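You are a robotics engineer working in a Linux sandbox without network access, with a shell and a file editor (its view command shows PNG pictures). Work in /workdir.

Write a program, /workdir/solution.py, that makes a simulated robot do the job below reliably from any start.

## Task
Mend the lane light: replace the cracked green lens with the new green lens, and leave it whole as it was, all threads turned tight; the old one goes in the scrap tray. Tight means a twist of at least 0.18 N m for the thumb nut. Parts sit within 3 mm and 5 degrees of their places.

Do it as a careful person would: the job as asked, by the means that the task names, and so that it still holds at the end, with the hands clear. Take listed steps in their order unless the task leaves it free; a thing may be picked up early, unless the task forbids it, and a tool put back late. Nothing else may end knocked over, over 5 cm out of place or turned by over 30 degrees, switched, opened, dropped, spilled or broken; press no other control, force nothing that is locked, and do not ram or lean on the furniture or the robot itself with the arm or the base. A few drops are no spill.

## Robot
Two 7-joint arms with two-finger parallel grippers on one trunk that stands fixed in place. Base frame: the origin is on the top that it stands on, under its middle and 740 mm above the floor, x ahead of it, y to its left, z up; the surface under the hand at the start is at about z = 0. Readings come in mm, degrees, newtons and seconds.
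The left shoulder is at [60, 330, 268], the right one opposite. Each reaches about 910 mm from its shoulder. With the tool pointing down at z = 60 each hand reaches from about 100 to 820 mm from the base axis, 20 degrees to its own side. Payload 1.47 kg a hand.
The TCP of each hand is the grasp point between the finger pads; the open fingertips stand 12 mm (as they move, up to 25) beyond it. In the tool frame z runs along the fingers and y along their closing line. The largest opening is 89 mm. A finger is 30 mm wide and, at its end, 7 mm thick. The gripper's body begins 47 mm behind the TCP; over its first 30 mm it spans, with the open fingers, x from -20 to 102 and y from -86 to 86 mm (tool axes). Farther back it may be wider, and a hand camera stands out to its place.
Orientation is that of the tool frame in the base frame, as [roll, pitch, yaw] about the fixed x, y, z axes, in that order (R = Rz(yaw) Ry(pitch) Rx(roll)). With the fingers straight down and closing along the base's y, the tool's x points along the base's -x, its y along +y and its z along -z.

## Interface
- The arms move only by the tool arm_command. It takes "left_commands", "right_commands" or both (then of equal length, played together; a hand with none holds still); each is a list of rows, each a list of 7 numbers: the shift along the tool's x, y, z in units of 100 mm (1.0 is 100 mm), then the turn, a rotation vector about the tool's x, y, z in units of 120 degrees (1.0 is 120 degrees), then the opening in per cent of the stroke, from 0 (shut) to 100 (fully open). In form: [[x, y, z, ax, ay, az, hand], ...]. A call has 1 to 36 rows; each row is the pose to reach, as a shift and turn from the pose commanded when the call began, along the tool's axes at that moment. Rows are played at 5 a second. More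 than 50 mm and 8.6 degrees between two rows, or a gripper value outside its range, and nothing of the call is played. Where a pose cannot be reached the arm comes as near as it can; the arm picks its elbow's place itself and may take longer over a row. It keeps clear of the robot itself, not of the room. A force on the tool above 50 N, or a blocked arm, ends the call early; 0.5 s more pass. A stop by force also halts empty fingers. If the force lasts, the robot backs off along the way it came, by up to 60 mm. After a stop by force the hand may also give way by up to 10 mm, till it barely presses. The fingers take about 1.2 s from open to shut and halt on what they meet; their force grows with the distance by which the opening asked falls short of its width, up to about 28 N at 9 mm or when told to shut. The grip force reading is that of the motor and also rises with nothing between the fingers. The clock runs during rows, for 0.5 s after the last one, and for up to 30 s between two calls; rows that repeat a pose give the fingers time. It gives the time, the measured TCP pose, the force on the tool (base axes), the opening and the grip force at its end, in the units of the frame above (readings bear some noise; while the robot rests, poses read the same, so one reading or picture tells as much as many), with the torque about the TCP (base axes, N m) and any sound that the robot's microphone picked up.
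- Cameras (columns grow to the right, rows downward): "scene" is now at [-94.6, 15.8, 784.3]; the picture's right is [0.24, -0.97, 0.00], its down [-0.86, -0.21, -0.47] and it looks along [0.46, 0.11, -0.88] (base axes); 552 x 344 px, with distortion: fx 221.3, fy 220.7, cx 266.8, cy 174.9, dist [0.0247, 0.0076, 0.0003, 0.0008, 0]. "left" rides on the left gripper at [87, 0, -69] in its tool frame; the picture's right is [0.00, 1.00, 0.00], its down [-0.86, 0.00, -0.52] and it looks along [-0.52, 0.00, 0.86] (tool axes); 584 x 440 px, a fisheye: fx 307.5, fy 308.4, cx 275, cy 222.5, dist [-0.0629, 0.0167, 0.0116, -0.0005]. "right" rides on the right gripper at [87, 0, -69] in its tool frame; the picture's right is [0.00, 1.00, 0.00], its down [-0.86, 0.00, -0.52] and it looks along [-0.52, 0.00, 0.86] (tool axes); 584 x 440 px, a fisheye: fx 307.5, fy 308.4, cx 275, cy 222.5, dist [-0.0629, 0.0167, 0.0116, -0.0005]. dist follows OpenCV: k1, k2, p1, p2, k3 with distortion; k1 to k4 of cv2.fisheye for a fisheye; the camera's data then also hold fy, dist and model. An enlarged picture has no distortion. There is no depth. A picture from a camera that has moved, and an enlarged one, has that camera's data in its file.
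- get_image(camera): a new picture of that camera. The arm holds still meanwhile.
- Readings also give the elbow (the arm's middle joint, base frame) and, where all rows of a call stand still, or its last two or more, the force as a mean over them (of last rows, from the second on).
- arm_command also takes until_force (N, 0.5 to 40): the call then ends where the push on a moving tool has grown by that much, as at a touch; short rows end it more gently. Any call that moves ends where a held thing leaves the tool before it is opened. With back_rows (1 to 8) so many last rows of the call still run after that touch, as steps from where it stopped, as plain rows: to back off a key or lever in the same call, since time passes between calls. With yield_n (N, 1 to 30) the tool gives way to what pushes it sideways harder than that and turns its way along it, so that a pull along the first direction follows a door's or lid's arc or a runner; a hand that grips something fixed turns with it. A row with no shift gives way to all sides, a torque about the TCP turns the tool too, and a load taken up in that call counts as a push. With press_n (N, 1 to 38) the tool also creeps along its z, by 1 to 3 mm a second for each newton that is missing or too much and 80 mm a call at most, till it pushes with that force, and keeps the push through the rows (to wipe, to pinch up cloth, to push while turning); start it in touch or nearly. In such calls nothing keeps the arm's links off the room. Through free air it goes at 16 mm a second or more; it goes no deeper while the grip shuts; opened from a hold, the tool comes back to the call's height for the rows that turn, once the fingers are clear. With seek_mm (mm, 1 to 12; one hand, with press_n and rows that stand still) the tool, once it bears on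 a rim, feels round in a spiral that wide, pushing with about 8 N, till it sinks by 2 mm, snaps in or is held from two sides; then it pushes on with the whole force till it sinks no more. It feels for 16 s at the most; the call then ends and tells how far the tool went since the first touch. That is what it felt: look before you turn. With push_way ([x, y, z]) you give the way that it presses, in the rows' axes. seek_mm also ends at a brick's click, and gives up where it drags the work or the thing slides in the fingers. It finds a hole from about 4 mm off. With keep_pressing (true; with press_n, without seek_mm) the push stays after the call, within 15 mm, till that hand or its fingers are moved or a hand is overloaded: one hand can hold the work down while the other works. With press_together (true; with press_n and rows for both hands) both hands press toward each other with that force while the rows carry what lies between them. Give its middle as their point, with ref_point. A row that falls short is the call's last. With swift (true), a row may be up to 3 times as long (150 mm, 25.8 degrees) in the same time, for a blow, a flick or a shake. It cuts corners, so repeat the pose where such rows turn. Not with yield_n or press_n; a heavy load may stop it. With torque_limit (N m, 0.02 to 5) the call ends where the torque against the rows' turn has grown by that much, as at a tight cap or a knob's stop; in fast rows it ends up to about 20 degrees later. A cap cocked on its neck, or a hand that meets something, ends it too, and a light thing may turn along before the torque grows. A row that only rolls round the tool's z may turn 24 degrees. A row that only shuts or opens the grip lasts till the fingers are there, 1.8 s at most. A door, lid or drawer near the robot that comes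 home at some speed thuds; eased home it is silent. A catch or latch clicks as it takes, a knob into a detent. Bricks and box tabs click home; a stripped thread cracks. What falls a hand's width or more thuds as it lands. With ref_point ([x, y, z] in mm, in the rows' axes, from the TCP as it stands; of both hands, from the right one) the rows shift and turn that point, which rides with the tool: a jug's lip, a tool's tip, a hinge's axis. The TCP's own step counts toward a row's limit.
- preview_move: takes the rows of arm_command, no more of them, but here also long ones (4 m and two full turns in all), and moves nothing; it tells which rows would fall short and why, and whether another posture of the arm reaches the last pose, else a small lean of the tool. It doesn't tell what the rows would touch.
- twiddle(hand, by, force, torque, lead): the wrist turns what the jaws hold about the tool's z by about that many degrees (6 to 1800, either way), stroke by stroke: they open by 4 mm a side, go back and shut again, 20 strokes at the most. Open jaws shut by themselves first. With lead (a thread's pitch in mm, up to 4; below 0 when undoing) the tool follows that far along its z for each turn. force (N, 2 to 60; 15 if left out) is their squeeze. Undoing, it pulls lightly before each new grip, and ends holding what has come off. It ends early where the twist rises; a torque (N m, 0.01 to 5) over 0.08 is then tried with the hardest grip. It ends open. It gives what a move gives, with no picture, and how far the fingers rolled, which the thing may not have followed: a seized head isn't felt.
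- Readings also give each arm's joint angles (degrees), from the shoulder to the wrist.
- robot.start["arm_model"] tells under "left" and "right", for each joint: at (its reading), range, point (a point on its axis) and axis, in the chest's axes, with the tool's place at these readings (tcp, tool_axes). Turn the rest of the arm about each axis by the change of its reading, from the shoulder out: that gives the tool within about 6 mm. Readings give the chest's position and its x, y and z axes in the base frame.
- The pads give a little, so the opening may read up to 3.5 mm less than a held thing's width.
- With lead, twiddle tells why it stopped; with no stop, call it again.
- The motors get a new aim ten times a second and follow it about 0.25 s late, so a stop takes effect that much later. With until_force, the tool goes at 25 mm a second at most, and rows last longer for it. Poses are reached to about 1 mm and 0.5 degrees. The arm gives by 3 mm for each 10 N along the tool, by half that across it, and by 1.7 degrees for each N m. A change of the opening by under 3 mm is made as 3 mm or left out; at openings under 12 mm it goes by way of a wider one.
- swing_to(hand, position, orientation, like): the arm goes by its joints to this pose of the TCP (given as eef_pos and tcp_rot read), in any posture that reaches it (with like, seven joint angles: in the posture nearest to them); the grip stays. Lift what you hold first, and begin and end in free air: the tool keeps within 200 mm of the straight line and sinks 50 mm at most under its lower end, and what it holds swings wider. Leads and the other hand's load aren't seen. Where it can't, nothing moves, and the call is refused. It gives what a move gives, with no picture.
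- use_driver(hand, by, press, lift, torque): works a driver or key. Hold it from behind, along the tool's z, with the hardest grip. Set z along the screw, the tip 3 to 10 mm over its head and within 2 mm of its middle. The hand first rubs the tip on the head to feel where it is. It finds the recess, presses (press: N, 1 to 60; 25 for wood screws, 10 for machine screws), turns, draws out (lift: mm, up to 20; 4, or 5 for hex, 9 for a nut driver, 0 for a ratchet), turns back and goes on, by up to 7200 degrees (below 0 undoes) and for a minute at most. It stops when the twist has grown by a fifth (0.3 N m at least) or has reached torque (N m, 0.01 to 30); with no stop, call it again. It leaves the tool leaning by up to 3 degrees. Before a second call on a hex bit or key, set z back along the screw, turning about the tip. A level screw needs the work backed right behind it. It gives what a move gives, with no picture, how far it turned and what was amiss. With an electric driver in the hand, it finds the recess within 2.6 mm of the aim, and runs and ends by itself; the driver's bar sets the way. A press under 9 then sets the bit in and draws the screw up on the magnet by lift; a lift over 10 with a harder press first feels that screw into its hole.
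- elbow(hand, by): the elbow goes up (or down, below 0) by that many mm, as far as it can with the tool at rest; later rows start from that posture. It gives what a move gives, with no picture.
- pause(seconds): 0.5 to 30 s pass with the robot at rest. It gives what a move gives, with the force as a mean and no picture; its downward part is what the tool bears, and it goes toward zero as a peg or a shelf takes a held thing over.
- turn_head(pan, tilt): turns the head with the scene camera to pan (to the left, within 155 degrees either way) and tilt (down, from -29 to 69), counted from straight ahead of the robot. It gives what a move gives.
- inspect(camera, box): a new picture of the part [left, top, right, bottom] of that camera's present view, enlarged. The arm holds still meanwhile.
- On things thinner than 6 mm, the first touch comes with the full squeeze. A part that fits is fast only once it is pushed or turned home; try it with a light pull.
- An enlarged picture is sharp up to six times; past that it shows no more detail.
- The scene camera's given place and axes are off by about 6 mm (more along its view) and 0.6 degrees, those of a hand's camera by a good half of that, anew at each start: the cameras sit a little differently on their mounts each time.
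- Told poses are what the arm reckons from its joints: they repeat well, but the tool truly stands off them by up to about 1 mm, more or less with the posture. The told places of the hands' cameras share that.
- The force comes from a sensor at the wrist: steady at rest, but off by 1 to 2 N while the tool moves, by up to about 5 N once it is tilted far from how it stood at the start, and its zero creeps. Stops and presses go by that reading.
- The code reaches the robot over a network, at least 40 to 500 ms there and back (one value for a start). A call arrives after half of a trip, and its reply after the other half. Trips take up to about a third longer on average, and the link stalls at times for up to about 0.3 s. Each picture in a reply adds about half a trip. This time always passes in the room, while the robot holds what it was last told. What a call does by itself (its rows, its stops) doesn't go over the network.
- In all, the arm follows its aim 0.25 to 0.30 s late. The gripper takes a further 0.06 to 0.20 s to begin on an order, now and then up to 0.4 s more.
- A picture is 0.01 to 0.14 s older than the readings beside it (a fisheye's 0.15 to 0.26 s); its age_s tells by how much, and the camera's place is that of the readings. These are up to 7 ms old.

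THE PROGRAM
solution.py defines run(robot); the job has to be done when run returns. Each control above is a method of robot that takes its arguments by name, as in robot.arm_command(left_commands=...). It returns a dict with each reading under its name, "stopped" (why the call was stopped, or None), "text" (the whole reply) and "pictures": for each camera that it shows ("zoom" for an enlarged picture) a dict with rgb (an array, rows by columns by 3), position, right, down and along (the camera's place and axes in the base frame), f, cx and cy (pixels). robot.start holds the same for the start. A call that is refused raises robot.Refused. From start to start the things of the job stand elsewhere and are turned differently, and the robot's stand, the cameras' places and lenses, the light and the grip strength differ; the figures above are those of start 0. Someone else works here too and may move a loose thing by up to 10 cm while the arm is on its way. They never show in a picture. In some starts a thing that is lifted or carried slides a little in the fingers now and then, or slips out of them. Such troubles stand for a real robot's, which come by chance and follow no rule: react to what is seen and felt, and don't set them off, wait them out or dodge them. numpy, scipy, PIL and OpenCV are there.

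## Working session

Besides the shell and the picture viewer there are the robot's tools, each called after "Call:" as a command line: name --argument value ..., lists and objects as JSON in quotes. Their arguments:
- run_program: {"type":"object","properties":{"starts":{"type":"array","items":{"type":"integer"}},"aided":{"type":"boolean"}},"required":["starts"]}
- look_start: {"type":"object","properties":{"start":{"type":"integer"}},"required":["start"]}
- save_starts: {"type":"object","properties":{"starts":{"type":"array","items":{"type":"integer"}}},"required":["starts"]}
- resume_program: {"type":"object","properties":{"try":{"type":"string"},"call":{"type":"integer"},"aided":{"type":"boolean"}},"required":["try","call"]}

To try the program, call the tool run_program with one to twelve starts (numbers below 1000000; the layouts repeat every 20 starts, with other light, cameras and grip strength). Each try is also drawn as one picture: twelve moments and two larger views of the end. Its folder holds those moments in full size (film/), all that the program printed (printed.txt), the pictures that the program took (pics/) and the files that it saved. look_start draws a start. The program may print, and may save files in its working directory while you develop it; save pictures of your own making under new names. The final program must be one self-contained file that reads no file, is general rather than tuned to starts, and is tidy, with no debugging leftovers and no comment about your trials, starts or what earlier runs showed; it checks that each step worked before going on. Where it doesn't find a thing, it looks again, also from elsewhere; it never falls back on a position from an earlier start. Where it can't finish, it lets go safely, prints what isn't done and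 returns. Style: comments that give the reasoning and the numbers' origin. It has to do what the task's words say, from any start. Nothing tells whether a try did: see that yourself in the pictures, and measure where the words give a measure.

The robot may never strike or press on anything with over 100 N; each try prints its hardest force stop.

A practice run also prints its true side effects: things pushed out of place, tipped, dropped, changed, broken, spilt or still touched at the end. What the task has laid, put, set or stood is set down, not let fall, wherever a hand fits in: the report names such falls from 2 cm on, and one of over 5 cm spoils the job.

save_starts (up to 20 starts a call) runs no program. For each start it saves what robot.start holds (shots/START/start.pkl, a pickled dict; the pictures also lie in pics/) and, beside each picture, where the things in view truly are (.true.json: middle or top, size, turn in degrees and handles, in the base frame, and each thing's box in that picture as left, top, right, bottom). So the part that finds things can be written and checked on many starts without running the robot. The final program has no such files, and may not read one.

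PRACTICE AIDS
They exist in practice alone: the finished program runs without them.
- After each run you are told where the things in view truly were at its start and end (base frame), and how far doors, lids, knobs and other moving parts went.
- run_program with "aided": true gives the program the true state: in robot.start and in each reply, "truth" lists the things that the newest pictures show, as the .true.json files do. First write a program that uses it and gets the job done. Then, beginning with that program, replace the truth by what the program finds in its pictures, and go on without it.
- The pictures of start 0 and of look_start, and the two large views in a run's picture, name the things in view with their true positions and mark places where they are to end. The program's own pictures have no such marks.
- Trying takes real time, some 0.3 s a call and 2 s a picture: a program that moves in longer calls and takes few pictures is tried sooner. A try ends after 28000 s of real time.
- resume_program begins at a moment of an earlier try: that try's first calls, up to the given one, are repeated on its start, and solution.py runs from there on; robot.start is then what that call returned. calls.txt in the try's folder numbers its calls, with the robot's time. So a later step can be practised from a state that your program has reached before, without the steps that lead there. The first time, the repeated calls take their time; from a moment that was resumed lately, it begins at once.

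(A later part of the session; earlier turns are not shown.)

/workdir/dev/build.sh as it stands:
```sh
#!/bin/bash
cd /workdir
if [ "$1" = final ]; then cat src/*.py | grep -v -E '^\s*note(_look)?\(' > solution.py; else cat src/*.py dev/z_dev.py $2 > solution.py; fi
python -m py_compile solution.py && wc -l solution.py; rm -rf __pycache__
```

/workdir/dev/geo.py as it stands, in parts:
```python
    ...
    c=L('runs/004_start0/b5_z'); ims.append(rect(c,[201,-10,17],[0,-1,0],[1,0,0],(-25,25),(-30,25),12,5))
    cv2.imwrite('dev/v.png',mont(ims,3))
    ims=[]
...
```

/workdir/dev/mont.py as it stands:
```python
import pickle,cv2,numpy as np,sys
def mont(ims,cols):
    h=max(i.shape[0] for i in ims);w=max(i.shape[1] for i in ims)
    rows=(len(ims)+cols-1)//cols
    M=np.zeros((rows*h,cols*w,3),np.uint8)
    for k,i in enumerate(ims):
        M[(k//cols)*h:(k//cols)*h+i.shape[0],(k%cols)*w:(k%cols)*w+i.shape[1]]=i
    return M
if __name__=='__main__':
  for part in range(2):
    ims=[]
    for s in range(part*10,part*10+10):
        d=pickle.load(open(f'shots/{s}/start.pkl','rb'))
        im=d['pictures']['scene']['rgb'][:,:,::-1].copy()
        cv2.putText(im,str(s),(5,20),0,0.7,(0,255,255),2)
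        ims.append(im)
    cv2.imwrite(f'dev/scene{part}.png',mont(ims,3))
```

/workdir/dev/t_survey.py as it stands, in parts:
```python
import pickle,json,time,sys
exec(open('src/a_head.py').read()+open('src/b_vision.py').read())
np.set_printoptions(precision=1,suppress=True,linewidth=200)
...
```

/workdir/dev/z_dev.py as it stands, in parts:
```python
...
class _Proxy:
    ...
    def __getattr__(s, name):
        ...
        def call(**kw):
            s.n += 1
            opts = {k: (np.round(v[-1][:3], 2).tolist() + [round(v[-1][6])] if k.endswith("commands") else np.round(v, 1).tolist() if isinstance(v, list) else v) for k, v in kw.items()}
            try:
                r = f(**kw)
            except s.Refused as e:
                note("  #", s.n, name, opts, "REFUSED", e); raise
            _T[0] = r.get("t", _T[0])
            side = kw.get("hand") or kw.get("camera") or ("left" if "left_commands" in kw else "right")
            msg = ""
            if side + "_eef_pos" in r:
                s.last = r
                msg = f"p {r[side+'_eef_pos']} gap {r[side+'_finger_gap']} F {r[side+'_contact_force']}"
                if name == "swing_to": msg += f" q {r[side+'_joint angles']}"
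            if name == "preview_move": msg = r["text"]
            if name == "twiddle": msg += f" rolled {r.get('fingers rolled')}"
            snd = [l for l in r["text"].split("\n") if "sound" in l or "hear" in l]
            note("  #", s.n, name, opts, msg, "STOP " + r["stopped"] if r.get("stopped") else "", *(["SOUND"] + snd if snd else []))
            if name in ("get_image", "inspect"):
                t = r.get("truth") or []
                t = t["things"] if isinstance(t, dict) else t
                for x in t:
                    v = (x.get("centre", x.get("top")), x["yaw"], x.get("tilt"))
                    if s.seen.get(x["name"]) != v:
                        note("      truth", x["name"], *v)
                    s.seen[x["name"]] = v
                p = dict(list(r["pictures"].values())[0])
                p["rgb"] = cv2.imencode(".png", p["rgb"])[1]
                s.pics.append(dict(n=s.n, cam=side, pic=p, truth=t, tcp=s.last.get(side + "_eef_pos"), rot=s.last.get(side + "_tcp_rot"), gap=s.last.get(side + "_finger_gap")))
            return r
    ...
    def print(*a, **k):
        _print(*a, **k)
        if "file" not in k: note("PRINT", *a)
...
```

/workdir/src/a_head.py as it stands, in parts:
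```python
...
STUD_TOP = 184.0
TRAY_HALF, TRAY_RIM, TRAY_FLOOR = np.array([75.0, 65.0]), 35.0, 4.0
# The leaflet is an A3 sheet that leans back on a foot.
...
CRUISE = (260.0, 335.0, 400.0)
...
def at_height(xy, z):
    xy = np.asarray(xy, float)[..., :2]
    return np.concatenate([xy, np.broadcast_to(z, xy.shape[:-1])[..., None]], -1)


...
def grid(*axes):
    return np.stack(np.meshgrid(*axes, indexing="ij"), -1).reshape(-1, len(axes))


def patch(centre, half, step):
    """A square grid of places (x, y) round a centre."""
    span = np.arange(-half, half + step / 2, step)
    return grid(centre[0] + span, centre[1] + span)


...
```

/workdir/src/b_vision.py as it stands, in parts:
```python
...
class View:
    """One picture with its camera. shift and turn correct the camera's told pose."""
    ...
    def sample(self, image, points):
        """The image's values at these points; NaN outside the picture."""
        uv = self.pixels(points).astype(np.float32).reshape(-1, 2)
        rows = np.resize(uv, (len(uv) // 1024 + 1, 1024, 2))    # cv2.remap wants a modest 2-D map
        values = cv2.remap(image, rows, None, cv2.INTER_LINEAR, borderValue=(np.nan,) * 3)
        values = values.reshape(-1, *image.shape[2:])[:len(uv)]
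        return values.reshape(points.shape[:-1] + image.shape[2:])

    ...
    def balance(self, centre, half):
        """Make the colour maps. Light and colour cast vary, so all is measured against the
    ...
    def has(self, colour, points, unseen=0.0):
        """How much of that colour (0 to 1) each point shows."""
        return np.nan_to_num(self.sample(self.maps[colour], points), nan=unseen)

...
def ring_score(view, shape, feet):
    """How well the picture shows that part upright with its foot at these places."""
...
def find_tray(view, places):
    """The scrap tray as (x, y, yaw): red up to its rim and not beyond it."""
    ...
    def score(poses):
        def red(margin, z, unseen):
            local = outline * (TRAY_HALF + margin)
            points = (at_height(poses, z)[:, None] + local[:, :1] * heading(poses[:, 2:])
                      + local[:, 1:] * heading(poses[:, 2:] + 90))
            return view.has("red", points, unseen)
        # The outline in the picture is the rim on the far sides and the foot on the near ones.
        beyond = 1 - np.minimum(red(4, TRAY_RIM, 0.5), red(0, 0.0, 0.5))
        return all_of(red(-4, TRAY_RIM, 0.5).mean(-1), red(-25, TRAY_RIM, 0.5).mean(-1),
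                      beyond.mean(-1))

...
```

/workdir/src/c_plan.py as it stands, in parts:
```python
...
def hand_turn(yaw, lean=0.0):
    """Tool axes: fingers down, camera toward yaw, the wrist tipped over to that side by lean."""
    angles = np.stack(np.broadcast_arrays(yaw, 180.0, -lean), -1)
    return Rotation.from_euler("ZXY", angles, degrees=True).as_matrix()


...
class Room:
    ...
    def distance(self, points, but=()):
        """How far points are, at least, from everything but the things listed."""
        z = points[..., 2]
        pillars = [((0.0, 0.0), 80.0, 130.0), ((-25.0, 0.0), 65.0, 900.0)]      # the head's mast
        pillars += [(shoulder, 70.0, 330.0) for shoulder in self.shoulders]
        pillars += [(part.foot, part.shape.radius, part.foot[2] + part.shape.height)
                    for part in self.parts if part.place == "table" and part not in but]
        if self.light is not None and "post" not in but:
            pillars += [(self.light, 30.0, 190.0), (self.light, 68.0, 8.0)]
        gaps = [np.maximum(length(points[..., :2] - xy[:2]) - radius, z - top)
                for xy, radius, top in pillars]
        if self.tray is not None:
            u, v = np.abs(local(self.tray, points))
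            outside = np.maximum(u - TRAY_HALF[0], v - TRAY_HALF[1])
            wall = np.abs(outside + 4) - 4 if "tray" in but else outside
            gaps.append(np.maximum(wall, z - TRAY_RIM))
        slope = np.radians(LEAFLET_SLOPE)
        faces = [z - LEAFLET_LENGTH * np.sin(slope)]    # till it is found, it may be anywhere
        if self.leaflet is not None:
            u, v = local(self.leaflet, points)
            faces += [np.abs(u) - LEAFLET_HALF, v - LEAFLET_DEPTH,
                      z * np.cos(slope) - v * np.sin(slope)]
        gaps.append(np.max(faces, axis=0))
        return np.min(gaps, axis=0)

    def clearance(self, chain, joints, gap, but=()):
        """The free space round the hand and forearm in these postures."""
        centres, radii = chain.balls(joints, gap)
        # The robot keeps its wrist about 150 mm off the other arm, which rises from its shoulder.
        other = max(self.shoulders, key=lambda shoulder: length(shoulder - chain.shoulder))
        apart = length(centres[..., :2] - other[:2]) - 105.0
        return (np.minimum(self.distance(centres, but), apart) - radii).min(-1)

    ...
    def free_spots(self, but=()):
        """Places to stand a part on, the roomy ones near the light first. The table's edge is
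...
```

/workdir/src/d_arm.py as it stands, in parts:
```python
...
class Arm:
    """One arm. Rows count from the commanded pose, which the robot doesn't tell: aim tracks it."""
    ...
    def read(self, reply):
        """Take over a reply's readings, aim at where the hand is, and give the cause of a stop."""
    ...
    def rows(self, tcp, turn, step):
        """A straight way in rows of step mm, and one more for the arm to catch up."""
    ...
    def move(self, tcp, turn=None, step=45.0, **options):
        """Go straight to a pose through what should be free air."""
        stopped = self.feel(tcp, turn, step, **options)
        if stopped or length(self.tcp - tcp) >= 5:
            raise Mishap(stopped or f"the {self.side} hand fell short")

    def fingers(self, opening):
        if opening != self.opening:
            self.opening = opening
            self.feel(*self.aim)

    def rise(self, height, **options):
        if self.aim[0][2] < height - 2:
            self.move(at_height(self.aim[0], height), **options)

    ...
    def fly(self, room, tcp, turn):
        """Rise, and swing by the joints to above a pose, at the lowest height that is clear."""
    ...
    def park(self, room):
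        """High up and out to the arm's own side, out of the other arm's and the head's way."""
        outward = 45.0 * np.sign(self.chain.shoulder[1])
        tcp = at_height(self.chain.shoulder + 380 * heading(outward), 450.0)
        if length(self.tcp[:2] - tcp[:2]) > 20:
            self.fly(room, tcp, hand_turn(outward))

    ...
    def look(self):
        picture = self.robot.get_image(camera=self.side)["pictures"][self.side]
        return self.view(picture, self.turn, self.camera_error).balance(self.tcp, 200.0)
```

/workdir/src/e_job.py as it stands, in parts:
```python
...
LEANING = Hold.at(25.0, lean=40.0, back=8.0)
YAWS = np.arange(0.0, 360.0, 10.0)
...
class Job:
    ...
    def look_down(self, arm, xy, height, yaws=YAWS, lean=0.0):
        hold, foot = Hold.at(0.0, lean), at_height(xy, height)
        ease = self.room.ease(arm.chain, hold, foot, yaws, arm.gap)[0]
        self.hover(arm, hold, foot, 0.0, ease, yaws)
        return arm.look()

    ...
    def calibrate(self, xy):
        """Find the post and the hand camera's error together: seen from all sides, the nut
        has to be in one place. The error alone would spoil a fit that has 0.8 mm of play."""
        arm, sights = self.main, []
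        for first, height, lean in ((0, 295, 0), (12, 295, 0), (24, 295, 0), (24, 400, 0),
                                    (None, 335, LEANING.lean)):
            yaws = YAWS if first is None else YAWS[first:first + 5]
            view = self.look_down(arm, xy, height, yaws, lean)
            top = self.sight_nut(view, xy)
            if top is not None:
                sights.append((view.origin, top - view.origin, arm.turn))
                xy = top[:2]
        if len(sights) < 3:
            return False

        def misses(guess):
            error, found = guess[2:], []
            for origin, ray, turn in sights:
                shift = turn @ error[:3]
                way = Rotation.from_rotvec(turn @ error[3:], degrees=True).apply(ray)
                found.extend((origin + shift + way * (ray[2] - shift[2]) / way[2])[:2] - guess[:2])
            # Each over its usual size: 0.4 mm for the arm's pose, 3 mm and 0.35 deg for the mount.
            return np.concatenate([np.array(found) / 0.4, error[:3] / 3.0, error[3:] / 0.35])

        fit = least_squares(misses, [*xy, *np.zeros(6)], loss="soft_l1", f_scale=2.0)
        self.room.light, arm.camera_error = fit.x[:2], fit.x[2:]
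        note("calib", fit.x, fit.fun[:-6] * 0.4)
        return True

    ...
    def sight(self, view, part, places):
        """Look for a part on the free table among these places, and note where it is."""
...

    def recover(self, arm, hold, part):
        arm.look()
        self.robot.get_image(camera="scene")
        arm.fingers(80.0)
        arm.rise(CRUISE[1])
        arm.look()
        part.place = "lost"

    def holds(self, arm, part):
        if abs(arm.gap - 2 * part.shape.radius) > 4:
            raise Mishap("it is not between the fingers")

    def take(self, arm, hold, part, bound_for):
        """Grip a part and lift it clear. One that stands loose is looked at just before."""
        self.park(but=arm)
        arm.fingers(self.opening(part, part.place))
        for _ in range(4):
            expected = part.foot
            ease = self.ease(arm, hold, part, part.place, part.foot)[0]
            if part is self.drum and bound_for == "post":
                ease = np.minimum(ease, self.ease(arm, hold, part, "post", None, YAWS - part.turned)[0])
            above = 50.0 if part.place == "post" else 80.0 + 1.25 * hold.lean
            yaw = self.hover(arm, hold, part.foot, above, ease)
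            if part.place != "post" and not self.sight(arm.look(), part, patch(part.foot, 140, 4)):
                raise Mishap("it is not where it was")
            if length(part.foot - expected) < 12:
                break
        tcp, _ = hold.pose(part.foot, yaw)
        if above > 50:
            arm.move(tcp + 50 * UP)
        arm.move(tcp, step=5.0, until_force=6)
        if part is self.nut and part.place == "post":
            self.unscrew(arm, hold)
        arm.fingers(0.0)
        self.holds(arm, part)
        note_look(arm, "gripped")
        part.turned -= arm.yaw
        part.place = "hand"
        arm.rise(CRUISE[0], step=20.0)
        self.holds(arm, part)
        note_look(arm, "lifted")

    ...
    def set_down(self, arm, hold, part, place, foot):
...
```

View /workdir/runs/009_start1/film.png

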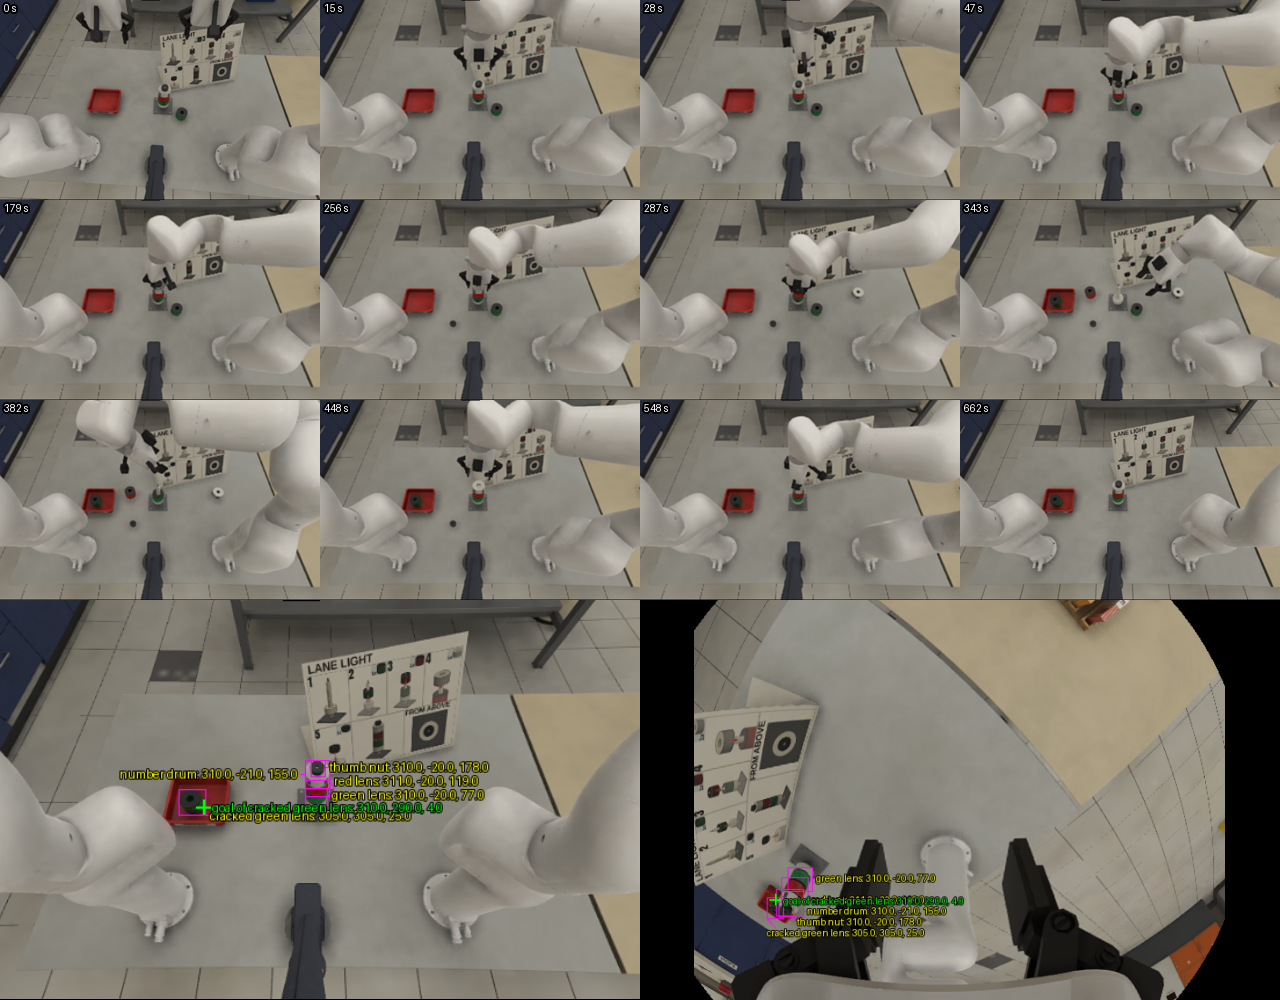

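```bash
cd /workdir && python - <<'E'
s=open('dev/z_dev.py').read()
s=s.replace('''                    if s.seen.get''','''                    if x["name"] == "scrap tray": v = (v[0][:2], v[1])
                    if s.seen.get''')
open('dev/z_dev.py','w').write(s)
E
cat > dev/L.py <<'E'
import pickle,json,time,sys,glob,os
os.chdir('/workdir')
exec(''.join(open(f).read() for f in sorted(glob.glob('src/*.py'))))
np.set_printoptions(precision=2,suppress=True,linewidth=200)
sys.path.insert(0,'dev')
from mont import mont
def note(*a): pass
def pics(run):
    P=pickle.load(open(glob.glob(f'runs/{run}/pics.pkl')[0],'rb')); out={}
    err=np.zeros(6); main=None
    for l in open(glob.glob(f'runs/{run}/log.txt')[0]):
        if '] calib' in l: err=np.array(l.split('[')[2].split(']')[0].split(),float)[2:]
    for p in P:
        p['pic']['rgb']=cv2.imdecode(p['pic']['rgb'],1); p['T']={x['name']:x for x in p['truth']}
        if p['rot'] is not None:
            p['turn']=Rotation.from_euler('xyz',p['rot'],degrees=True).as_matrix(); p['tcp']=np.array(p['tcp'])
            main=main or p['cam']
        p['err']=err if p['cam']==main else np.zeros(6); p['run']=run
        out[p['n']]=p
    return out
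def view(p):
    if p['cam']=='scene': return View(p['pic']).balance((280,0),250)
    return Arm.view(None,p['pic'],p['turn'],p['err']).balance(p['tcp'],200)
def show(ims,cols=3,sc=1):
    out=[]
    for im in ims:
        lab=''
        if isinstance(im,tuple): im,lab=im
        if isinstance(im,dict): im,lab=im['pic']['rgb'],f"{im['run']} {im['n']} {lab}"
        im=np.ascontiguousarray(im[:,:,::-1]).astype(np.uint8)
        if sc!=1: im=cv2.resize(im,None,fx=sc,fy=sc,interpolation=cv2.INTER_AREA if sc<1 else cv2.INTER_CUBIC)
        cv2.putText(im,str(lab),(3,14),0,0.45,(0,255,255),1); out.append(im)
    cv2.imwrite('dev/v.png',mont(out,cols))
E
grep -n "get_image" runs/009_start1/log.txt | cut -c1-60 | tr '\n' ' ' | sed "s/get_image {'camera': //g"; python - <<'E'
exec(open('/workdir/dev/L.py').read())
P=pics('009_start1'); k=list(P)
print(k)
show([P[k[i]] for i in (1,4,5,14,15,18,19,22,23,26,27,30)],3,0.9)
E
cat > dev/e8.py <<'E'
def run(robot):
    job=Job(robot); job.park()
    import collections
    why=collections.Counter()
    for arm,sg in ((job.arms[0],1),(job.arms[1],-1)):
      for yaw in (sg*30,sg*-110):
        arm.fly(job.room,np.array([330,0,400.]),hand_turn(yaw)); arm.move(np.array([330,0,300.]))
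        for z in ((260,30) if sg==1 else (260,)):
            print(arm.side,yaw,z)
            for x in range(300,60,-30):
                l=''
                for y in range(90,-421,-30):
                    c=arm.rows(np.array([x,sg*y,z],float),arm.aim[1],45)
                    t=robot.preview_move(**c)['text']
                    l+='#' if 'fall short' in t else '.'
                    if 'fall short' in t: why[t[-150:]]+=1
                print(x,l)
      job.park()
    print(why.most_common(5))
E
dev/build.sh dev dev/e8.py
```

```text
5:[9]   # 4 'scene'}   15:[15]   # 8 'right'}   22:[21]   # 13 'right'}   29:[30]   # 18 'right'}   35:[33]   # 22 'right'}   39:[36]   # 25 'right'}   61:[230]   # 37 'right'}   67:[232]   # 39 'right'}   87:[258]   # 52 'right'}   93:[261]   # 54 'right'}   112:[287]   # 66 'right'}   118:[290]   # 68 'right'}   138:[314]   # 81 'right'}   144:[318]   # 83 'right'}   150:[322]   # 86 'right'}   169:[345]   # 98 'right'}   179:[353]   # 102 'right'}   184:[357]   # 104 'right'}   192:[364]   # 109 'right'}   208:[386]   # 119 'right'}   218:[393]   # 123 'right'}   223:[397]   # 125 'right'}   231:[402]   # 129 'right'}   247:[420]   # 138 'right'}   256:[428]   # 142 'right'}   259:[432]   # 144 'right'}   265:[436]   # 148 'right'}   281:[456]   # 158 'right'}   291:[463]   # 162 'right'}   297:[467]   # 164 'right'}   305:[474]   # 168 'right'}   325:[659]   # 182 'right'}   [4, 8, 13, 18, 22, 25, 37, 39, 52, 54, 66, 68, 81, 83, 86, 98, 102, 104, 109, 119, 123, 125, 129, 138, 142, 144, 148, 158, 162, 164, 168, 182]
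1062 solution.py
```

View /workdir/dev/v.png

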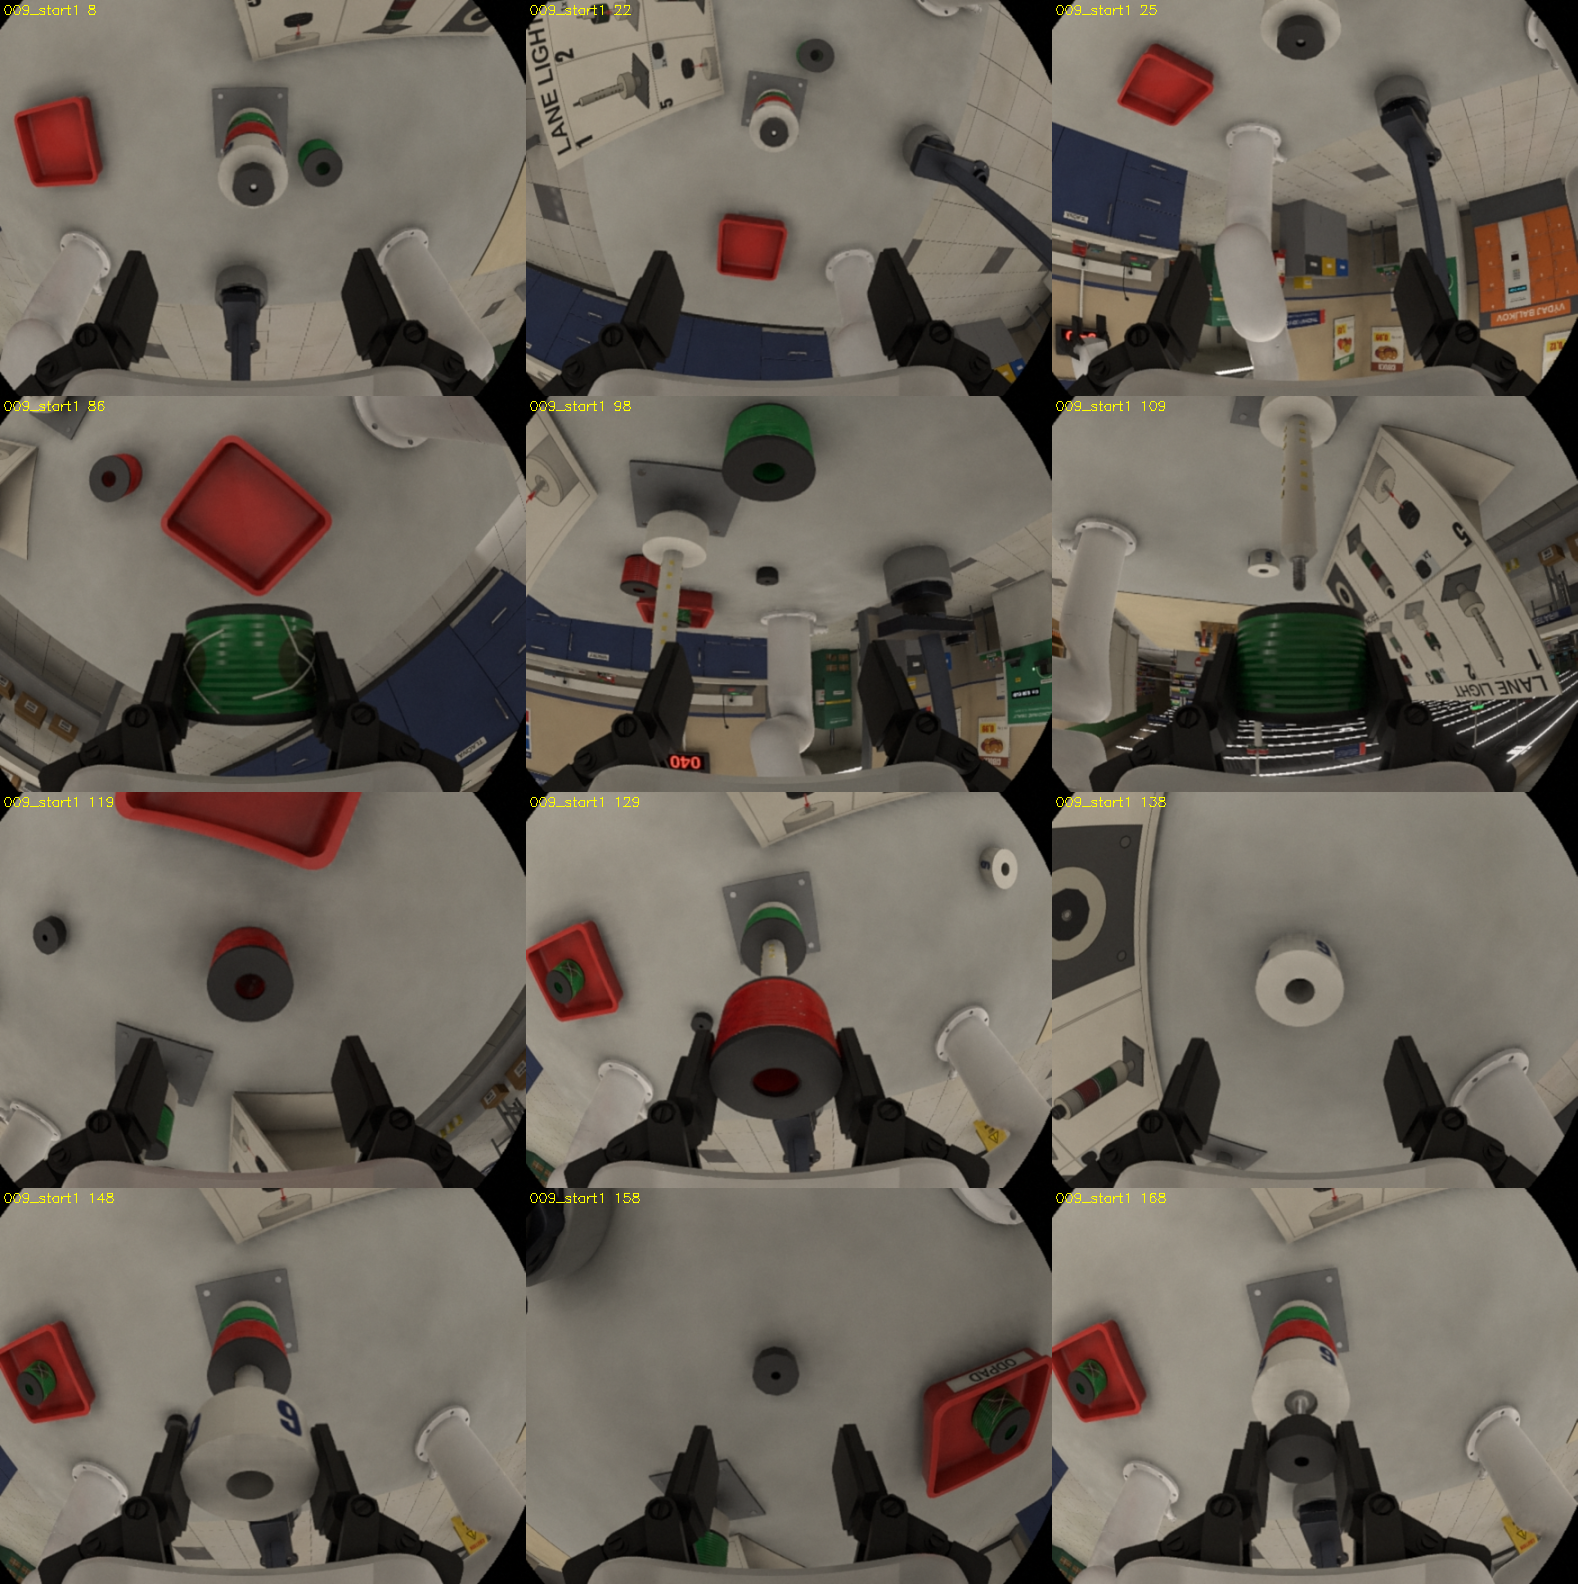

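Call:
run_program --starts '[0]' --aided true

```text
start 0: the program ran to its end; ended at 92 s after 880 calls; force stops 0; side effects: none; picture: runs/010_start0/film.png
truly, at the start (base frame, mm): green lens middle [241.0, -101.0, 21.0], turned -176.0 degrees; red lens middle [310.0, 30.0, 119.0], turned -90.0 degrees; number drum middle [310.0, 30.0, 155.0], turned -90.0 degrees; thumb nut middle [310.0, 30.0, 178.0], turned -90.0 degrees; cracked green lens middle [310.0, 30.0, 77.0], turned -90.0 degrees; scrap tray top [310.0, 340.0, 4.0], turned -90.0 degrees; leaflet middle [513.0, -147.0, 133.0], turned -103.0 degrees
truly, at the end (base frame, mm): green lens middle [241.0, -101.0, 21.0], turned -176.0 degrees; red lens middle [310.0, 30.0, 119.0], turned -90.0 degrees; number drum middle [310.0, 30.0, 155.0], turned -90.0 degrees; thumb nut middle [310.0, 30.0, 178.0], turned -90.0 degrees; cracked green lens middle [310.0, 30.0, 77.0], turned -90.0 degrees; scrap tray top [310.0, 340.0, 4.0], turned -90.0 degrees
left 30 260
300 ..............####
270 ..............####
240 ..............####
210 ...........##.####
180 .........#########
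150 .........#########
120 .........#########
90 ........##########
left 30 30
300 ...............###
270 ................##
240 ................##
210 .............#####
180 ..........########
150 .........#########
120 .........#########
90 ....#....#########
left -110 260
300 ..............####
270 ..............####
240 ............######
210 ...........#######
180 ........##########
150 .......###########
120 .......###########
90 .......###########
left -110 30
300 ...............###
270 ................##
240 ................##
210 .............#####
180 ..........########
150 .........#########
120 .........#########
90 ..####...#########
right -30 260
300 ..............####
270 ..............####
240 ..............####
210 ...........##.####
180 ..........########
150 .........#########
120 .........#########
90 ........##########
right 110 260
300 ..............####
270 ..............####
240 ............######
210 ...........#######
180 ........##########
150 .......###########
120 .......###########
90 .......###########
[('0 mm and 0.0 degrees; no clear posture reaches the last pose from here; it does with the tool turned by [-29.0, 8.0, 0.0] degrees about the base axes)', 11), ('mm and 0.0 degrees; no clear posture reaches the last pose from here; it does with the tool turned by [-27.0, -13.0, 0.0] degrees about the base axes)', 11), (' mm and 0.0 degrees; no clear posture reaches the last pose from here; it does with the tool turned by [-28.0, 10.0, 0.0] degrees about the base axes)', 10), ('mm and 0.0 degrees; no clear posture reaches the last pose from here; it does with the tool turned by [-26.0, -15.0, 0.0] degrees about the base axes)', 9), ('0 mm and 0.0 degrees; no clear posture reaches the last pose from here; it does with the tool turned by [-14.0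, 4.0, 0.0] degrees about the base axes)', 9)]
```

```bash
cd /workdir; python - <<'E'
exec(open('/workdir/dev/L.py').read())
P=pics('009_start1')
ims=[]
for n,z in ((86,35),(22,35),(86,4)):
    v=view(P[n]); s=np.arange(-110,110,0.5)
    pts=at_height(grid(310+s,290+s),z).reshape(len(s),len(s),3)
    im=np.nan_to_num(v.sample(v.rgb,pts)).astype(np.uint8).copy()
    cv2.rectangle(im,(220-150,220-130),(220+150,220+130),(0,255,0),1); ims.append((im,f'{n} z={z}'))
    red=v.has('red',pts); print(s[red[220]>.5][[0,-1]],s[red[:,220]>.5][[0,-1]])
    print(find_tray(v,patch([314,295],140,7)))
print(P[86]['T']['scrap tray'])
show(ims,3)
E
```

```text
[-78.5  79.5] [-68.   70.5]
(array([305.35, 303.12,  -1.31]), 0.7112821936607361)
[-93.   80.5] [-70.  69.]
(array([312.8, 294.2,  90. ]), 0.7997334599494934)
[-81.5  93.5] [-68.  85.]
(array([305.35, 303.12,  -1.31]), 0.7112821936607361)
{'name': 'scrap tray', 'centre': [310.0, 290.0, 18.0], 'size': [150.0, 130.0, 35.0], 'yaw': -90.0, 'tilt': 0, 'foot_top_z': [0.0, 35.0]}
```

View /workdir/dev/v.png

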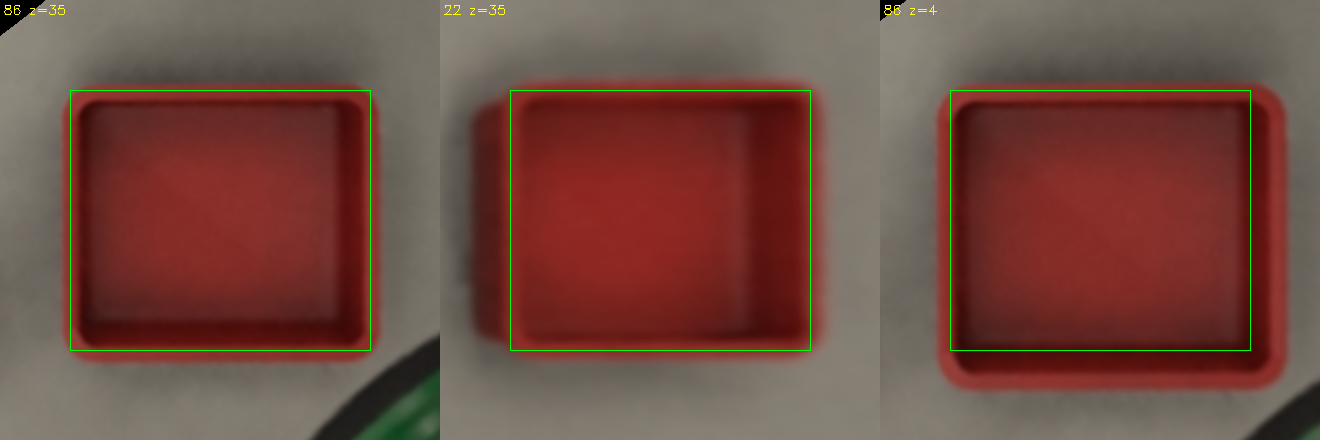

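```bash
cd /workdir && cat > dev/sub.py <<'E'
def sub(f,*pairs):
    f='/workdir/'+f; s=open(f).read()
    for a,b in zip(pairs[::2],pairs[1::2]):
        if isinstance(a,tuple):
            i=s.index(a[0]); j=s.index(a[1],i) if a[1] else len(s); s=s[:i]+b+s[j:]
        else:
            assert s.count(a)==1,(s.count(a),a); s=s.replace(a,b)
    open(f,'w').write(s)
E
python - <<'E'
exec(open('/workdir/dev/sub.py').read())
sub('src/a_head.py','np.array([75.0, 65.0])','np.array([79.0, 69.0])')
sub('src/b_vision.py','red(4, TRAY_RIM, 0.5), red(0, 0.0, 0.5)','red(5, TRAY_RIM, 0.5), red(1, 0.0, 0.5)')
sub('src/c_plan.py','about 150 mm off','about 190 mm off','- 105.0','- 138.0','np.abs(outside + 4) - 4','np.abs(outside + 5) - 5')
sub('src/d_arm.py','outward = 45.0','outward = 65.0')
sub('src/e_job.py','(None, 335, LEANING.lean)','(None, 305, LEANING.lean)','80.0 + 1.25 * hold.lean','80.0 + 0.4 * hold.lean',
('    def recover','    def holds'),'''    def recover(self, arm, hold, part):
        arm.look()
        if part.place == "hand" and abs(arm.gap - 2 * part.shape.radius) <= 4:
            arm.rise(CRUISE[0], step=10.0)
            arm.look()
            spots = self.room.free_spots([part])[:60]
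            ease = self.ease(arm, hold, part, "table", spots, YAWS[::3]).max(1)
            self.set_down(arm, hold, part, "table", spots[np.argmax(np.minimum(ease, 0.8))])
            return
        self.robot.get_image(camera="scene")
        arm.fingers(80.0)
        arm.rise(CRUISE[1])
        view = self.look_down(arm, arm.tcp, CRUISE[1])
        if part.place != "post":
            part.place = "lost"
            seat = at_height(self.room.light, part.seat)
            if ring_score(view, part.shape, seat) > 0.6:
                part.place, part.foot = "post", seat
            else:
                self.sight(view, part, patch(arm.tcp, 300, 4))

''')
E
dev/build.sh dev
```

```text
1056 solution.py
```

Call:
run_program --starts '[0,2,3,4,5,6,7,8,9,10,11,14]' --aided true

```text
start 0: the program ran to its end; ended at 608 s after 180 calls; force stops 0; side effects: none; picture: runs/011_start0/film.png
truly, at the start (base frame, mm): green lens middle [241.0, -101.0, 21.0], turned -176.0 degrees; red lens middle [310.0, 30.0, 119.0], turned -90.0 degrees; number drum middle [310.0, 30.0, 155.0], turned -90.0 degrees; thumb nut middle [310.0, 30.0, 178.0], turned -90.0 degrees; cracked green lens middle [310.0, 30.0, 77.0], turned -90.0 degrees; scrap tray top [310.0, 340.0, 4.0], turned -90.0 degrees; leaflet middle [513.0, -147.0, 133.0], turned -103.0 degrees
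truly, at the end (base frame, mm): green lens middle [310.0, 30.0, 77.0], turned 144.0 degrees; red lens middle [310.0, 29.0, 119.0], turned -80.0 degrees; number drum middle [310.0, 30.0, 155.0], turned -90.0 degrees; thumb nut middle [310.0, 30.0, 178.0], turned -76.0 degrees; cracked green lens middle [309.0, 341.0, 25.0], turned -20.0 degrees; scrap tray top [310.0, 340.0, 4.0], turned -90.0 degrees
Done.

start 2: the program ran to its end; ended at 633 s after 183 calls; force stops 0; side effects: none; picture: runs/011_start2/film.png
truly, at the start (base frame, mm): green lens middle [303.0, 15.0, 21.0], turned -92.0 degrees; red lens middle [260.0, -70.0, 119.0], turned -90.0 degrees; number drum middle [260.0, -70.0, 155.0], turned -90.0 degrees; thumb nut middle [260.0, -70.0, 178.0], turned -90.0 degrees; cracked green lens middle [260.0, -70.0, 77.0], turned -90.0 degrees; scrap tray top [260.0, 240.0, 4.0], turned -90.0 degrees; leaflet middle [461.0, -280.0, 133.0], turned -87.0 degrees
truly, at the end (base frame, mm): green lens middle [260.0, -70.0, 77.0], turned -72.0 degrees; red lens middle [260.0, -70.0, 119.0], turned -170.0 degrees; number drum middle [260.0, -70.0, 155.0], turned -90.0 degrees; thumb nut middle [260.0, -70.0, 178.0], turned 77.0 degrees; cracked green lens middle [260.0, 241.0, 25.0], turned -70.0 degrees; scrap tray top [260.0, 240.0, 4.0], turned -90.0 degrees
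Done.

start 3: the program ran to its end; ended at 376 s after 146 calls; force stops 0; side effects: signal cracked is still touched; picture: runs/011_start3/film.png
truly, at the start (base frame, mm): green lens middle [341.0, -186.0, 21.0], turned 166.0 degrees; red lens middle [310.0, -70.0, 119.0], turned -90.0 degrees; number drum middle [310.0, -70.0, 155.0], turned -90.0 degrees; thumb nut middle [310.0, -70.0, 178.0], turned -90.0 degrees; cracked green lens middle [310.0, -70.0, 77.0], turned -90.0 degrees; scrap tray top [310.0, 240.0, 4.0], turned -90.0 degrees; scrap tray middle [310.0, 240.0, 18.0], turned -90.0 degrees
truly, at the end (base frame, mm): green lens middle [341.0, -186.0, 21.0], turned 166.0 degrees; red lens middle [361.0, -469.0, 21.0], turned -130.0 degrees; number drum middle [360.0, -320.0, 15.0], turned -111.0 degrees; thumb nut middle [185.0, 55.0, 9.0], turned -85.0 degrees; cracked green lens middle [311.0, 240.0, 355.0], turned 8.0 degrees; scrap tray top [310.0, 240.0, 4.0], turned -90.0 degrees; scrap tray middle [310.0, 240.0, 18.0], turned -90.0 degrees
cracked lens: the right hand fell short
cracked lens: the right hand fell short
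cracked lens: the right hand fell short
Stopped: the right hand finds no free way down. Not done: put the cracked lens in the tray; fit the new lens; fit the red lens; fit the number drum; fit the thumb nut; tighten the thumb nut; take the hands away.

start 4: the program ran to its end; ended at 598 s after 231 calls; force stops 0; side effects: none; picture: runs/011_start4/film.png
truly, at the start (base frame, mm): green lens middle [412.0, 245.0, 21.0], turned 125.0 degrees; red lens middle [325.0, 127.0, 119.0], turned 45.0 degrees; number drum middle [325.0, 127.0, 155.0], turned 45.0 degrees; thumb nut middle [325.0, 127.0, 178.0], turned 45.0 degrees; cracked green lens middle [325.0, 127.0, 77.0], turned 45.0 degrees; scrap tray top [106.0, -92.0, 4.0], turned 45.0 degrees; scrap tray middle [106.0, -92.0, 18.0], turned 45.0 degrees; leaflet middle [318.0, 503.0, 133.0], turned 45.0 degrees
truly, at the end (base frame, mm): green lens middle [325.0, 127.0, 77.0], turned 120.0 degrees; red lens middle [325.0, 127.0, 119.0], turned 45.0 degrees; number drum middle [409.0, 310.0, 15.0], turned -144.0 degrees; thumb nut middle [200.0, 52.0, 9.0], turned -173.0 degrees; cracked green lens middle [106.0, -92.0, 25.0], turned 70.0 degrees; scrap tray top [106.0, -92.0, 4.0], turned 45.0 degrees; leaflet middle [318.0, 503.0, 133.0], turned 45.0 degrees
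number drum: stopped (left hand): the held thing left the tool; the commanded pose is now the measured one
number drum: it is not where it was
number drum: it is not where it was
number drum: it is not where it was
number drum: it is not where it was
number drum: it is not where it was
number drum: it is not where it was
number drum: it is not where it was
Stopped: the number drum did not get there in eight tries. Not done: fit the number drum; fit the thumb nut; tighten the thumb nut; take the hands away.

start 5: the program ran to its end; ended at 282 s after 72 calls; force stops 0; side effects: none; picture: runs/011_start5/film.png
truly, at the start (base frame, mm): green lens middle [194.0, -16.0, 21.0], turned -28.0 degrees; red lens middle [210.0, -120.0, 119.0], turned -90.0 degrees; number drum middle [210.0, -120.0, 155.0], turned -90.0 degrees; thumb nut middle [210.0, -120.0, 178.0], turned -90.0 degrees; cracked green lens middle [210.0, -120.0, 77.0], turned -90.0 degrees; scrap tray top [210.0, 190.0, 4.0], turned -90.0 degrees; leaflet middle [413.0, -377.0, 133.0], turned -93.0 degrees
truly, at the end (base frame, mm): green lens middle [194.0, -16.0, 21.0], turned -28.0 degrees; red lens middle [210.0, -120.0, 119.0], turned -90.0 degrees; number drum middle [135.0, 56.0, 15.0], turned -30.0 degrees; thumb nut middle [261.0, 31.0, 9.0], turned 135.0 degrees; cracked green lens middle [210.0, -120.0, 77.0], turned -90.0 degrees; scrap tray top [210.0, 190.0, 4.0], turned -90.0 degrees; scrap tray middle [210.0, 190.0, 18.0], turned -90.0 degrees
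Stopped: no hand gets at the red lens. Not done: take off the red lens; put the cracked lens in the tray; fit the new lens; fit the red lens; fit the number drum; fit the thumb nut; tighten the thumb nut; take the hands away.

start 6: the program ran to its end; ended at 285 s after 61 calls; force stops 0; side effects: none; picture: runs/011_start6/film.png
truly, at the start (base frame, mm): green lens middle [252.0, 50.0, 21.0], turned -46.0 degrees; red lens middle [260.0, -70.0, 119.0], turned -90.0 degrees; number drum middle [260.0, -70.0, 155.0], turned -90.0 degrees; thumb nut middle [260.0, -70.0, 178.0], turned -90.0 degrees; cracked green lens middle [260.0, -70.0, 77.0], turned -90.0 degrees; scrap tray top [260.0, 240.0, 4.0], turned -90.0 degrees; leaflet middle [429.0, -315.0, 133.0], turned -90.0 degrees; scrap tray middle [260.0, 240.0, 18.0], turned -90.0 degrees
truly, at the end (base frame, mm): green lens middle [252.0, 50.0, 21.0], turned -46.0 degrees; red lens middle [260.0, -70.0, 119.0], turned -90.0 degrees; number drum middle [135.0, -44.0, 15.0], turned 120.0 degrees; thumb nut middle [135.0, 80.0, 9.0], turned 155.0 degrees; cracked green lens middle [260.0, -70.0, 77.0], turned -90.0 degrees; scrap tray top [260.0, 240.0, 4.0], turned -90.0 degrees; scrap tray middle [260.0, 240.0, 18.0], turned -90.0 degrees; leaflet middle [429.0, -315.0, 133.0], turned -90.0 degrees
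Stopped: no hand gets at the red lens. Not done: take off the red lens; put the cracked lens in the tray; fit the new lens; fit the red lens; fit the number drum; fit the thumb nut; tighten the thumb nut; take the hands away.

start 7: the program ran to its end; ended at 713 s after 180 calls; force stops 0; side effects: none; picture: runs/011_start7/film.png
truly, at the start (base frame, mm): green lens middle [191.0, 21.0, 21.0], turned 60.0 degrees; red lens middle [310.0, 30.0, 119.0], turned -90.0 degrees; number drum middle [310.0, 30.0, 155.0], turned -90.0 degrees; thumb nut middle [310.0, 30.0, 178.0], turned -90.0 degrees; cracked green lens middle [310.0, 30.0, 77.0], turned -90.0 degrees; scrap tray top [310.0, 340.0, 4.0], turned -90.0 degrees; leaflet middle [509.0, -74.0, 133.0], turned -80.0 degrees; scrap tray middle [310.0, 340.0, 18.0], turned -90.0 degrees
truly, at the end (base frame, mm): green lens middle [310.0, 30.0, 77.0], turned 60.0 degrees; red lens middle [310.0, 29.0, 119.0], turned -90.0 degrees; number drum middle [310.0, 29.0, 155.0], turned -90.0 degrees; thumb nut middle [310.0, 30.0, 178.0], turned -10.0 degrees; cracked green lens middle [311.0, 341.0, 25.0], turned 10.0 degrees; scrap tray top [310.0, 340.0, 4.0], turned -90.0 degrees
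Done.

start 8: the program ran to its end; ended at 320 s after 95 calls; force stops 0; side effects: signal cracked is still touched; picture: runs/011_start8/film.png
truly, at the start (base frame, mm): green lens middle [370.0, -247.0, 21.0], turned -17.0 degrees; red lens middle [310.0, -70.0, 119.0], turned -90.0 degrees; number drum middle [310.0, -70.0, 155.0], turned -90.0 degrees; thumb nut middle [310.0, -70.0, 178.0], turned -90.0 degrees; cracked green lens middle [310.0, -70.0, 77.0], turned -90.0 degrees; scrap tray top [310.0, 240.0, 4.0], turned -90.0 degrees; leaflet middle [556.0, -253.0, 133.0], turned -89.0 degrees
truly, at the end (base frame, mm): green lens middle [370.0, -247.0, 21.0], turned -17.0 degrees; red lens middle [159.0, -45.0, 21.0], turned 149.0 degrees; number drum middle [410.0, 56.0, 15.0], turned -110.0 degrees; thumb nut middle [185.0, 56.0, 9.0], turned -95.0 degrees; cracked green lens middle [310.0, 237.0, 362.0], turned 96.0 degrees; scrap tray top [310.0, 240.0, 4.0], turned -90.0 degrees; scrap tray middle [310.0, 240.0, 18.0], turned -90.0 degrees
cracked lens: the right hand fell short
Stopped: the right hand finds no free way down. Not done: put the cracked lens in the tray; fit the new lens; fit the red lens; fit the number drum; fit the thumb nut; tighten the thumb nut; take the hands away.

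start 9: the program ran to its end; ended at 326 s after 95 calls; force stops 0; side effects: none; picture: runs/011_start9/film.png
truly, at the start (base frame, mm): green lens middle [370.0, -189.0, 21.0], turned -22.0 degrees; red lens middle [310.0, -70.0, 119.0], turned -90.0 degrees; number drum middle [310.0, -70.0, 155.0], turned -90.0 degrees; thumb nut middle [310.0, -70.0, 178.0], turned -90.0 degrees; cracked green lens middle [310.0, -70.0, 77.0], turned -90.0 degrees; scrap tray top [310.0, 240.0, 4.0], turned -90.0 degrees; leaflet middle [561.0, -154.0, 133.0], turned -86.0 degrees
truly, at the end (base frame, mm): green lens middle [370.0, -189.0, 21.0], turned -22.0 degrees; red lens middle [160.0, -45.0, 21.0], turned -155.0 degrees; number drum middle [360.0, -320.0, 15.0], turned -130.0 degrees; thumb nut middle [185.0, 56.0, 9.0], turned 120.0 degrees; cracked green lens middle [126.0, -192.0, 21.0], turned -158.0 degrees; scrap tray top [310.0, 240.0, 4.0], turned -90.0 degrees; leaflet middle [561.0, -154.0, 133.0], turned -86.0 degrees
cracked lens: the right hand fell short
Stopped: it is not between the fingers. Not done: put the cracked lens in the tray; fit the new lens; fit the red lens; fit the number drum; fit the thumb nut; tighten the thumb nut; take the hands away.

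start 10: the program ran to its end; ended at 666 s after 202 calls; force stops 0; side effects: none; picture: runs/011_start10/film.png
truly, at the start (base frame, mm): green lens middle [318.0, -315.0, 21.0], turned 158.0 degrees; red lens middle [310.0, -120.0, 119.0], turned -90.0 degrees; number drum middle [310.0, -120.0, 155.0], turned -90.0 degrees; thumb nut middle [310.0, -120.0, 178.0], turned -90.0 degrees; cracked green lens middle [310.0, -120.0, 77.0], turned -90.0 degrees; scrap tray top [310.0, 190.0, 4.0], turned -90.0 degrees; scrap tray middle [310.0, 190.0, 18.0], turned -90.0 degrees
truly, at the end (base frame, mm): green lens middle [311.0, -120.0, 77.0], turned 108.0 degrees; red lens middle [310.0, -119.0, 119.0], turned -91.0 degrees; number drum middle [310.0, -120.0, 155.0], turned -90.0 degrees; thumb nut middle [310.0, -120.0, 178.0], turned -103.0 degrees; cracked green lens middle [309.0, 191.0, 25.0], turned -100.0 degrees; scrap tray top [310.0, 190.0, 4.0], turned -90.0 degrees
thumb nut: it is not between the fingers
Done.

start 11: the program ran to its end; ended at 688 s after 199 calls; force stops 0; side effects: none; picture: runs/011_start11/film.png
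truly, at the start (base frame, mm): green lens middle [445.0, -146.0, 21.0], turned 115.0 degrees; red lens middle [310.0, -170.0, 119.0], turned -90.0 degrees; number drum middle [310.0, -170.0, 155.0], turned -90.0 degrees; thumb nut middle [310.0, -170.0, 178.0], turned -90.0 degrees; cracked green lens middle [310.0, -170.0, 77.0], turned -90.0 degrees; scrap tray top [310.0, 140.0, 4.0], turned -90.0 degrees; scrap tray middle [310.0, 140.0, 18.0], turned -90.0 degrees; leaflet middle [601.0, -370.0, 133.0], turned -90.0 degrees
truly, at the end (base frame, mm): green lens middle [310.0, -170.0, 77.0], turned 69.0 degrees; red lens middle [310.0, -169.0, 119.0], turned -86.0 degrees; number drum middle [311.0, -170.0, 155.0], turned -85.0 degrees; thumb nut middle [310.0, -170.0, 178.0], turned 80.0 degrees; cracked green lens middle [309.0, 141.0, 25.0], turned 35.0 degrees; scrap tray top [310.0, 140.0, 4.0], turned -90.0 degrees
red lens: stopped in row 6 (right hand): the held thing left the tool; the commanded pose is now the measured one
Done.

start 14: the program ran to its end; ended at 667 s after 184 calls; force stops 0; side effects: none; picture: runs/011_start14/film.png
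truly, at the start (base frame, mm): green lens middle [185.0, -138.0, 21.0], turned -174.0 degrees; red lens middle [310.0, -170.0, 119.0], turned -90.0 degrees; number drum middle [310.0, -170.0, 155.0], turned -90.0 degrees; thumb nut middle [310.0, -170.0, 178.0], turned -90.0 degrees; cracked green lens middle [310.0, -170.0, 77.0], turned -90.0 degrees; scrap tray top [310.0, 140.0, 4.0], turned -90.0 degrees; leaflet middle [512.0, -478.0, 133.0], turned -82.0 degrees; scrap tray middle [310.0, 140.0, 18.0], turned -90.0 degrees
truly, at the end (base frame, mm): green lens middle [311.0, -170.0, 77.0], turned 116.0 degrees; red lens middle [310.0, -170.0, 119.0], turned -89.0 degrees; number drum middle [311.0, -170.0, 155.0], turned -89.0 degrees; thumb nut middle [310.0, -170.0, 178.0], turned 97.0 degrees; cracked green lens middle [310.0, 139.0, 25.0], turned -160.0 degrees; scrap tray top [310.0, 140.0, 4.0], turned -90.0 degrees
Done.
```

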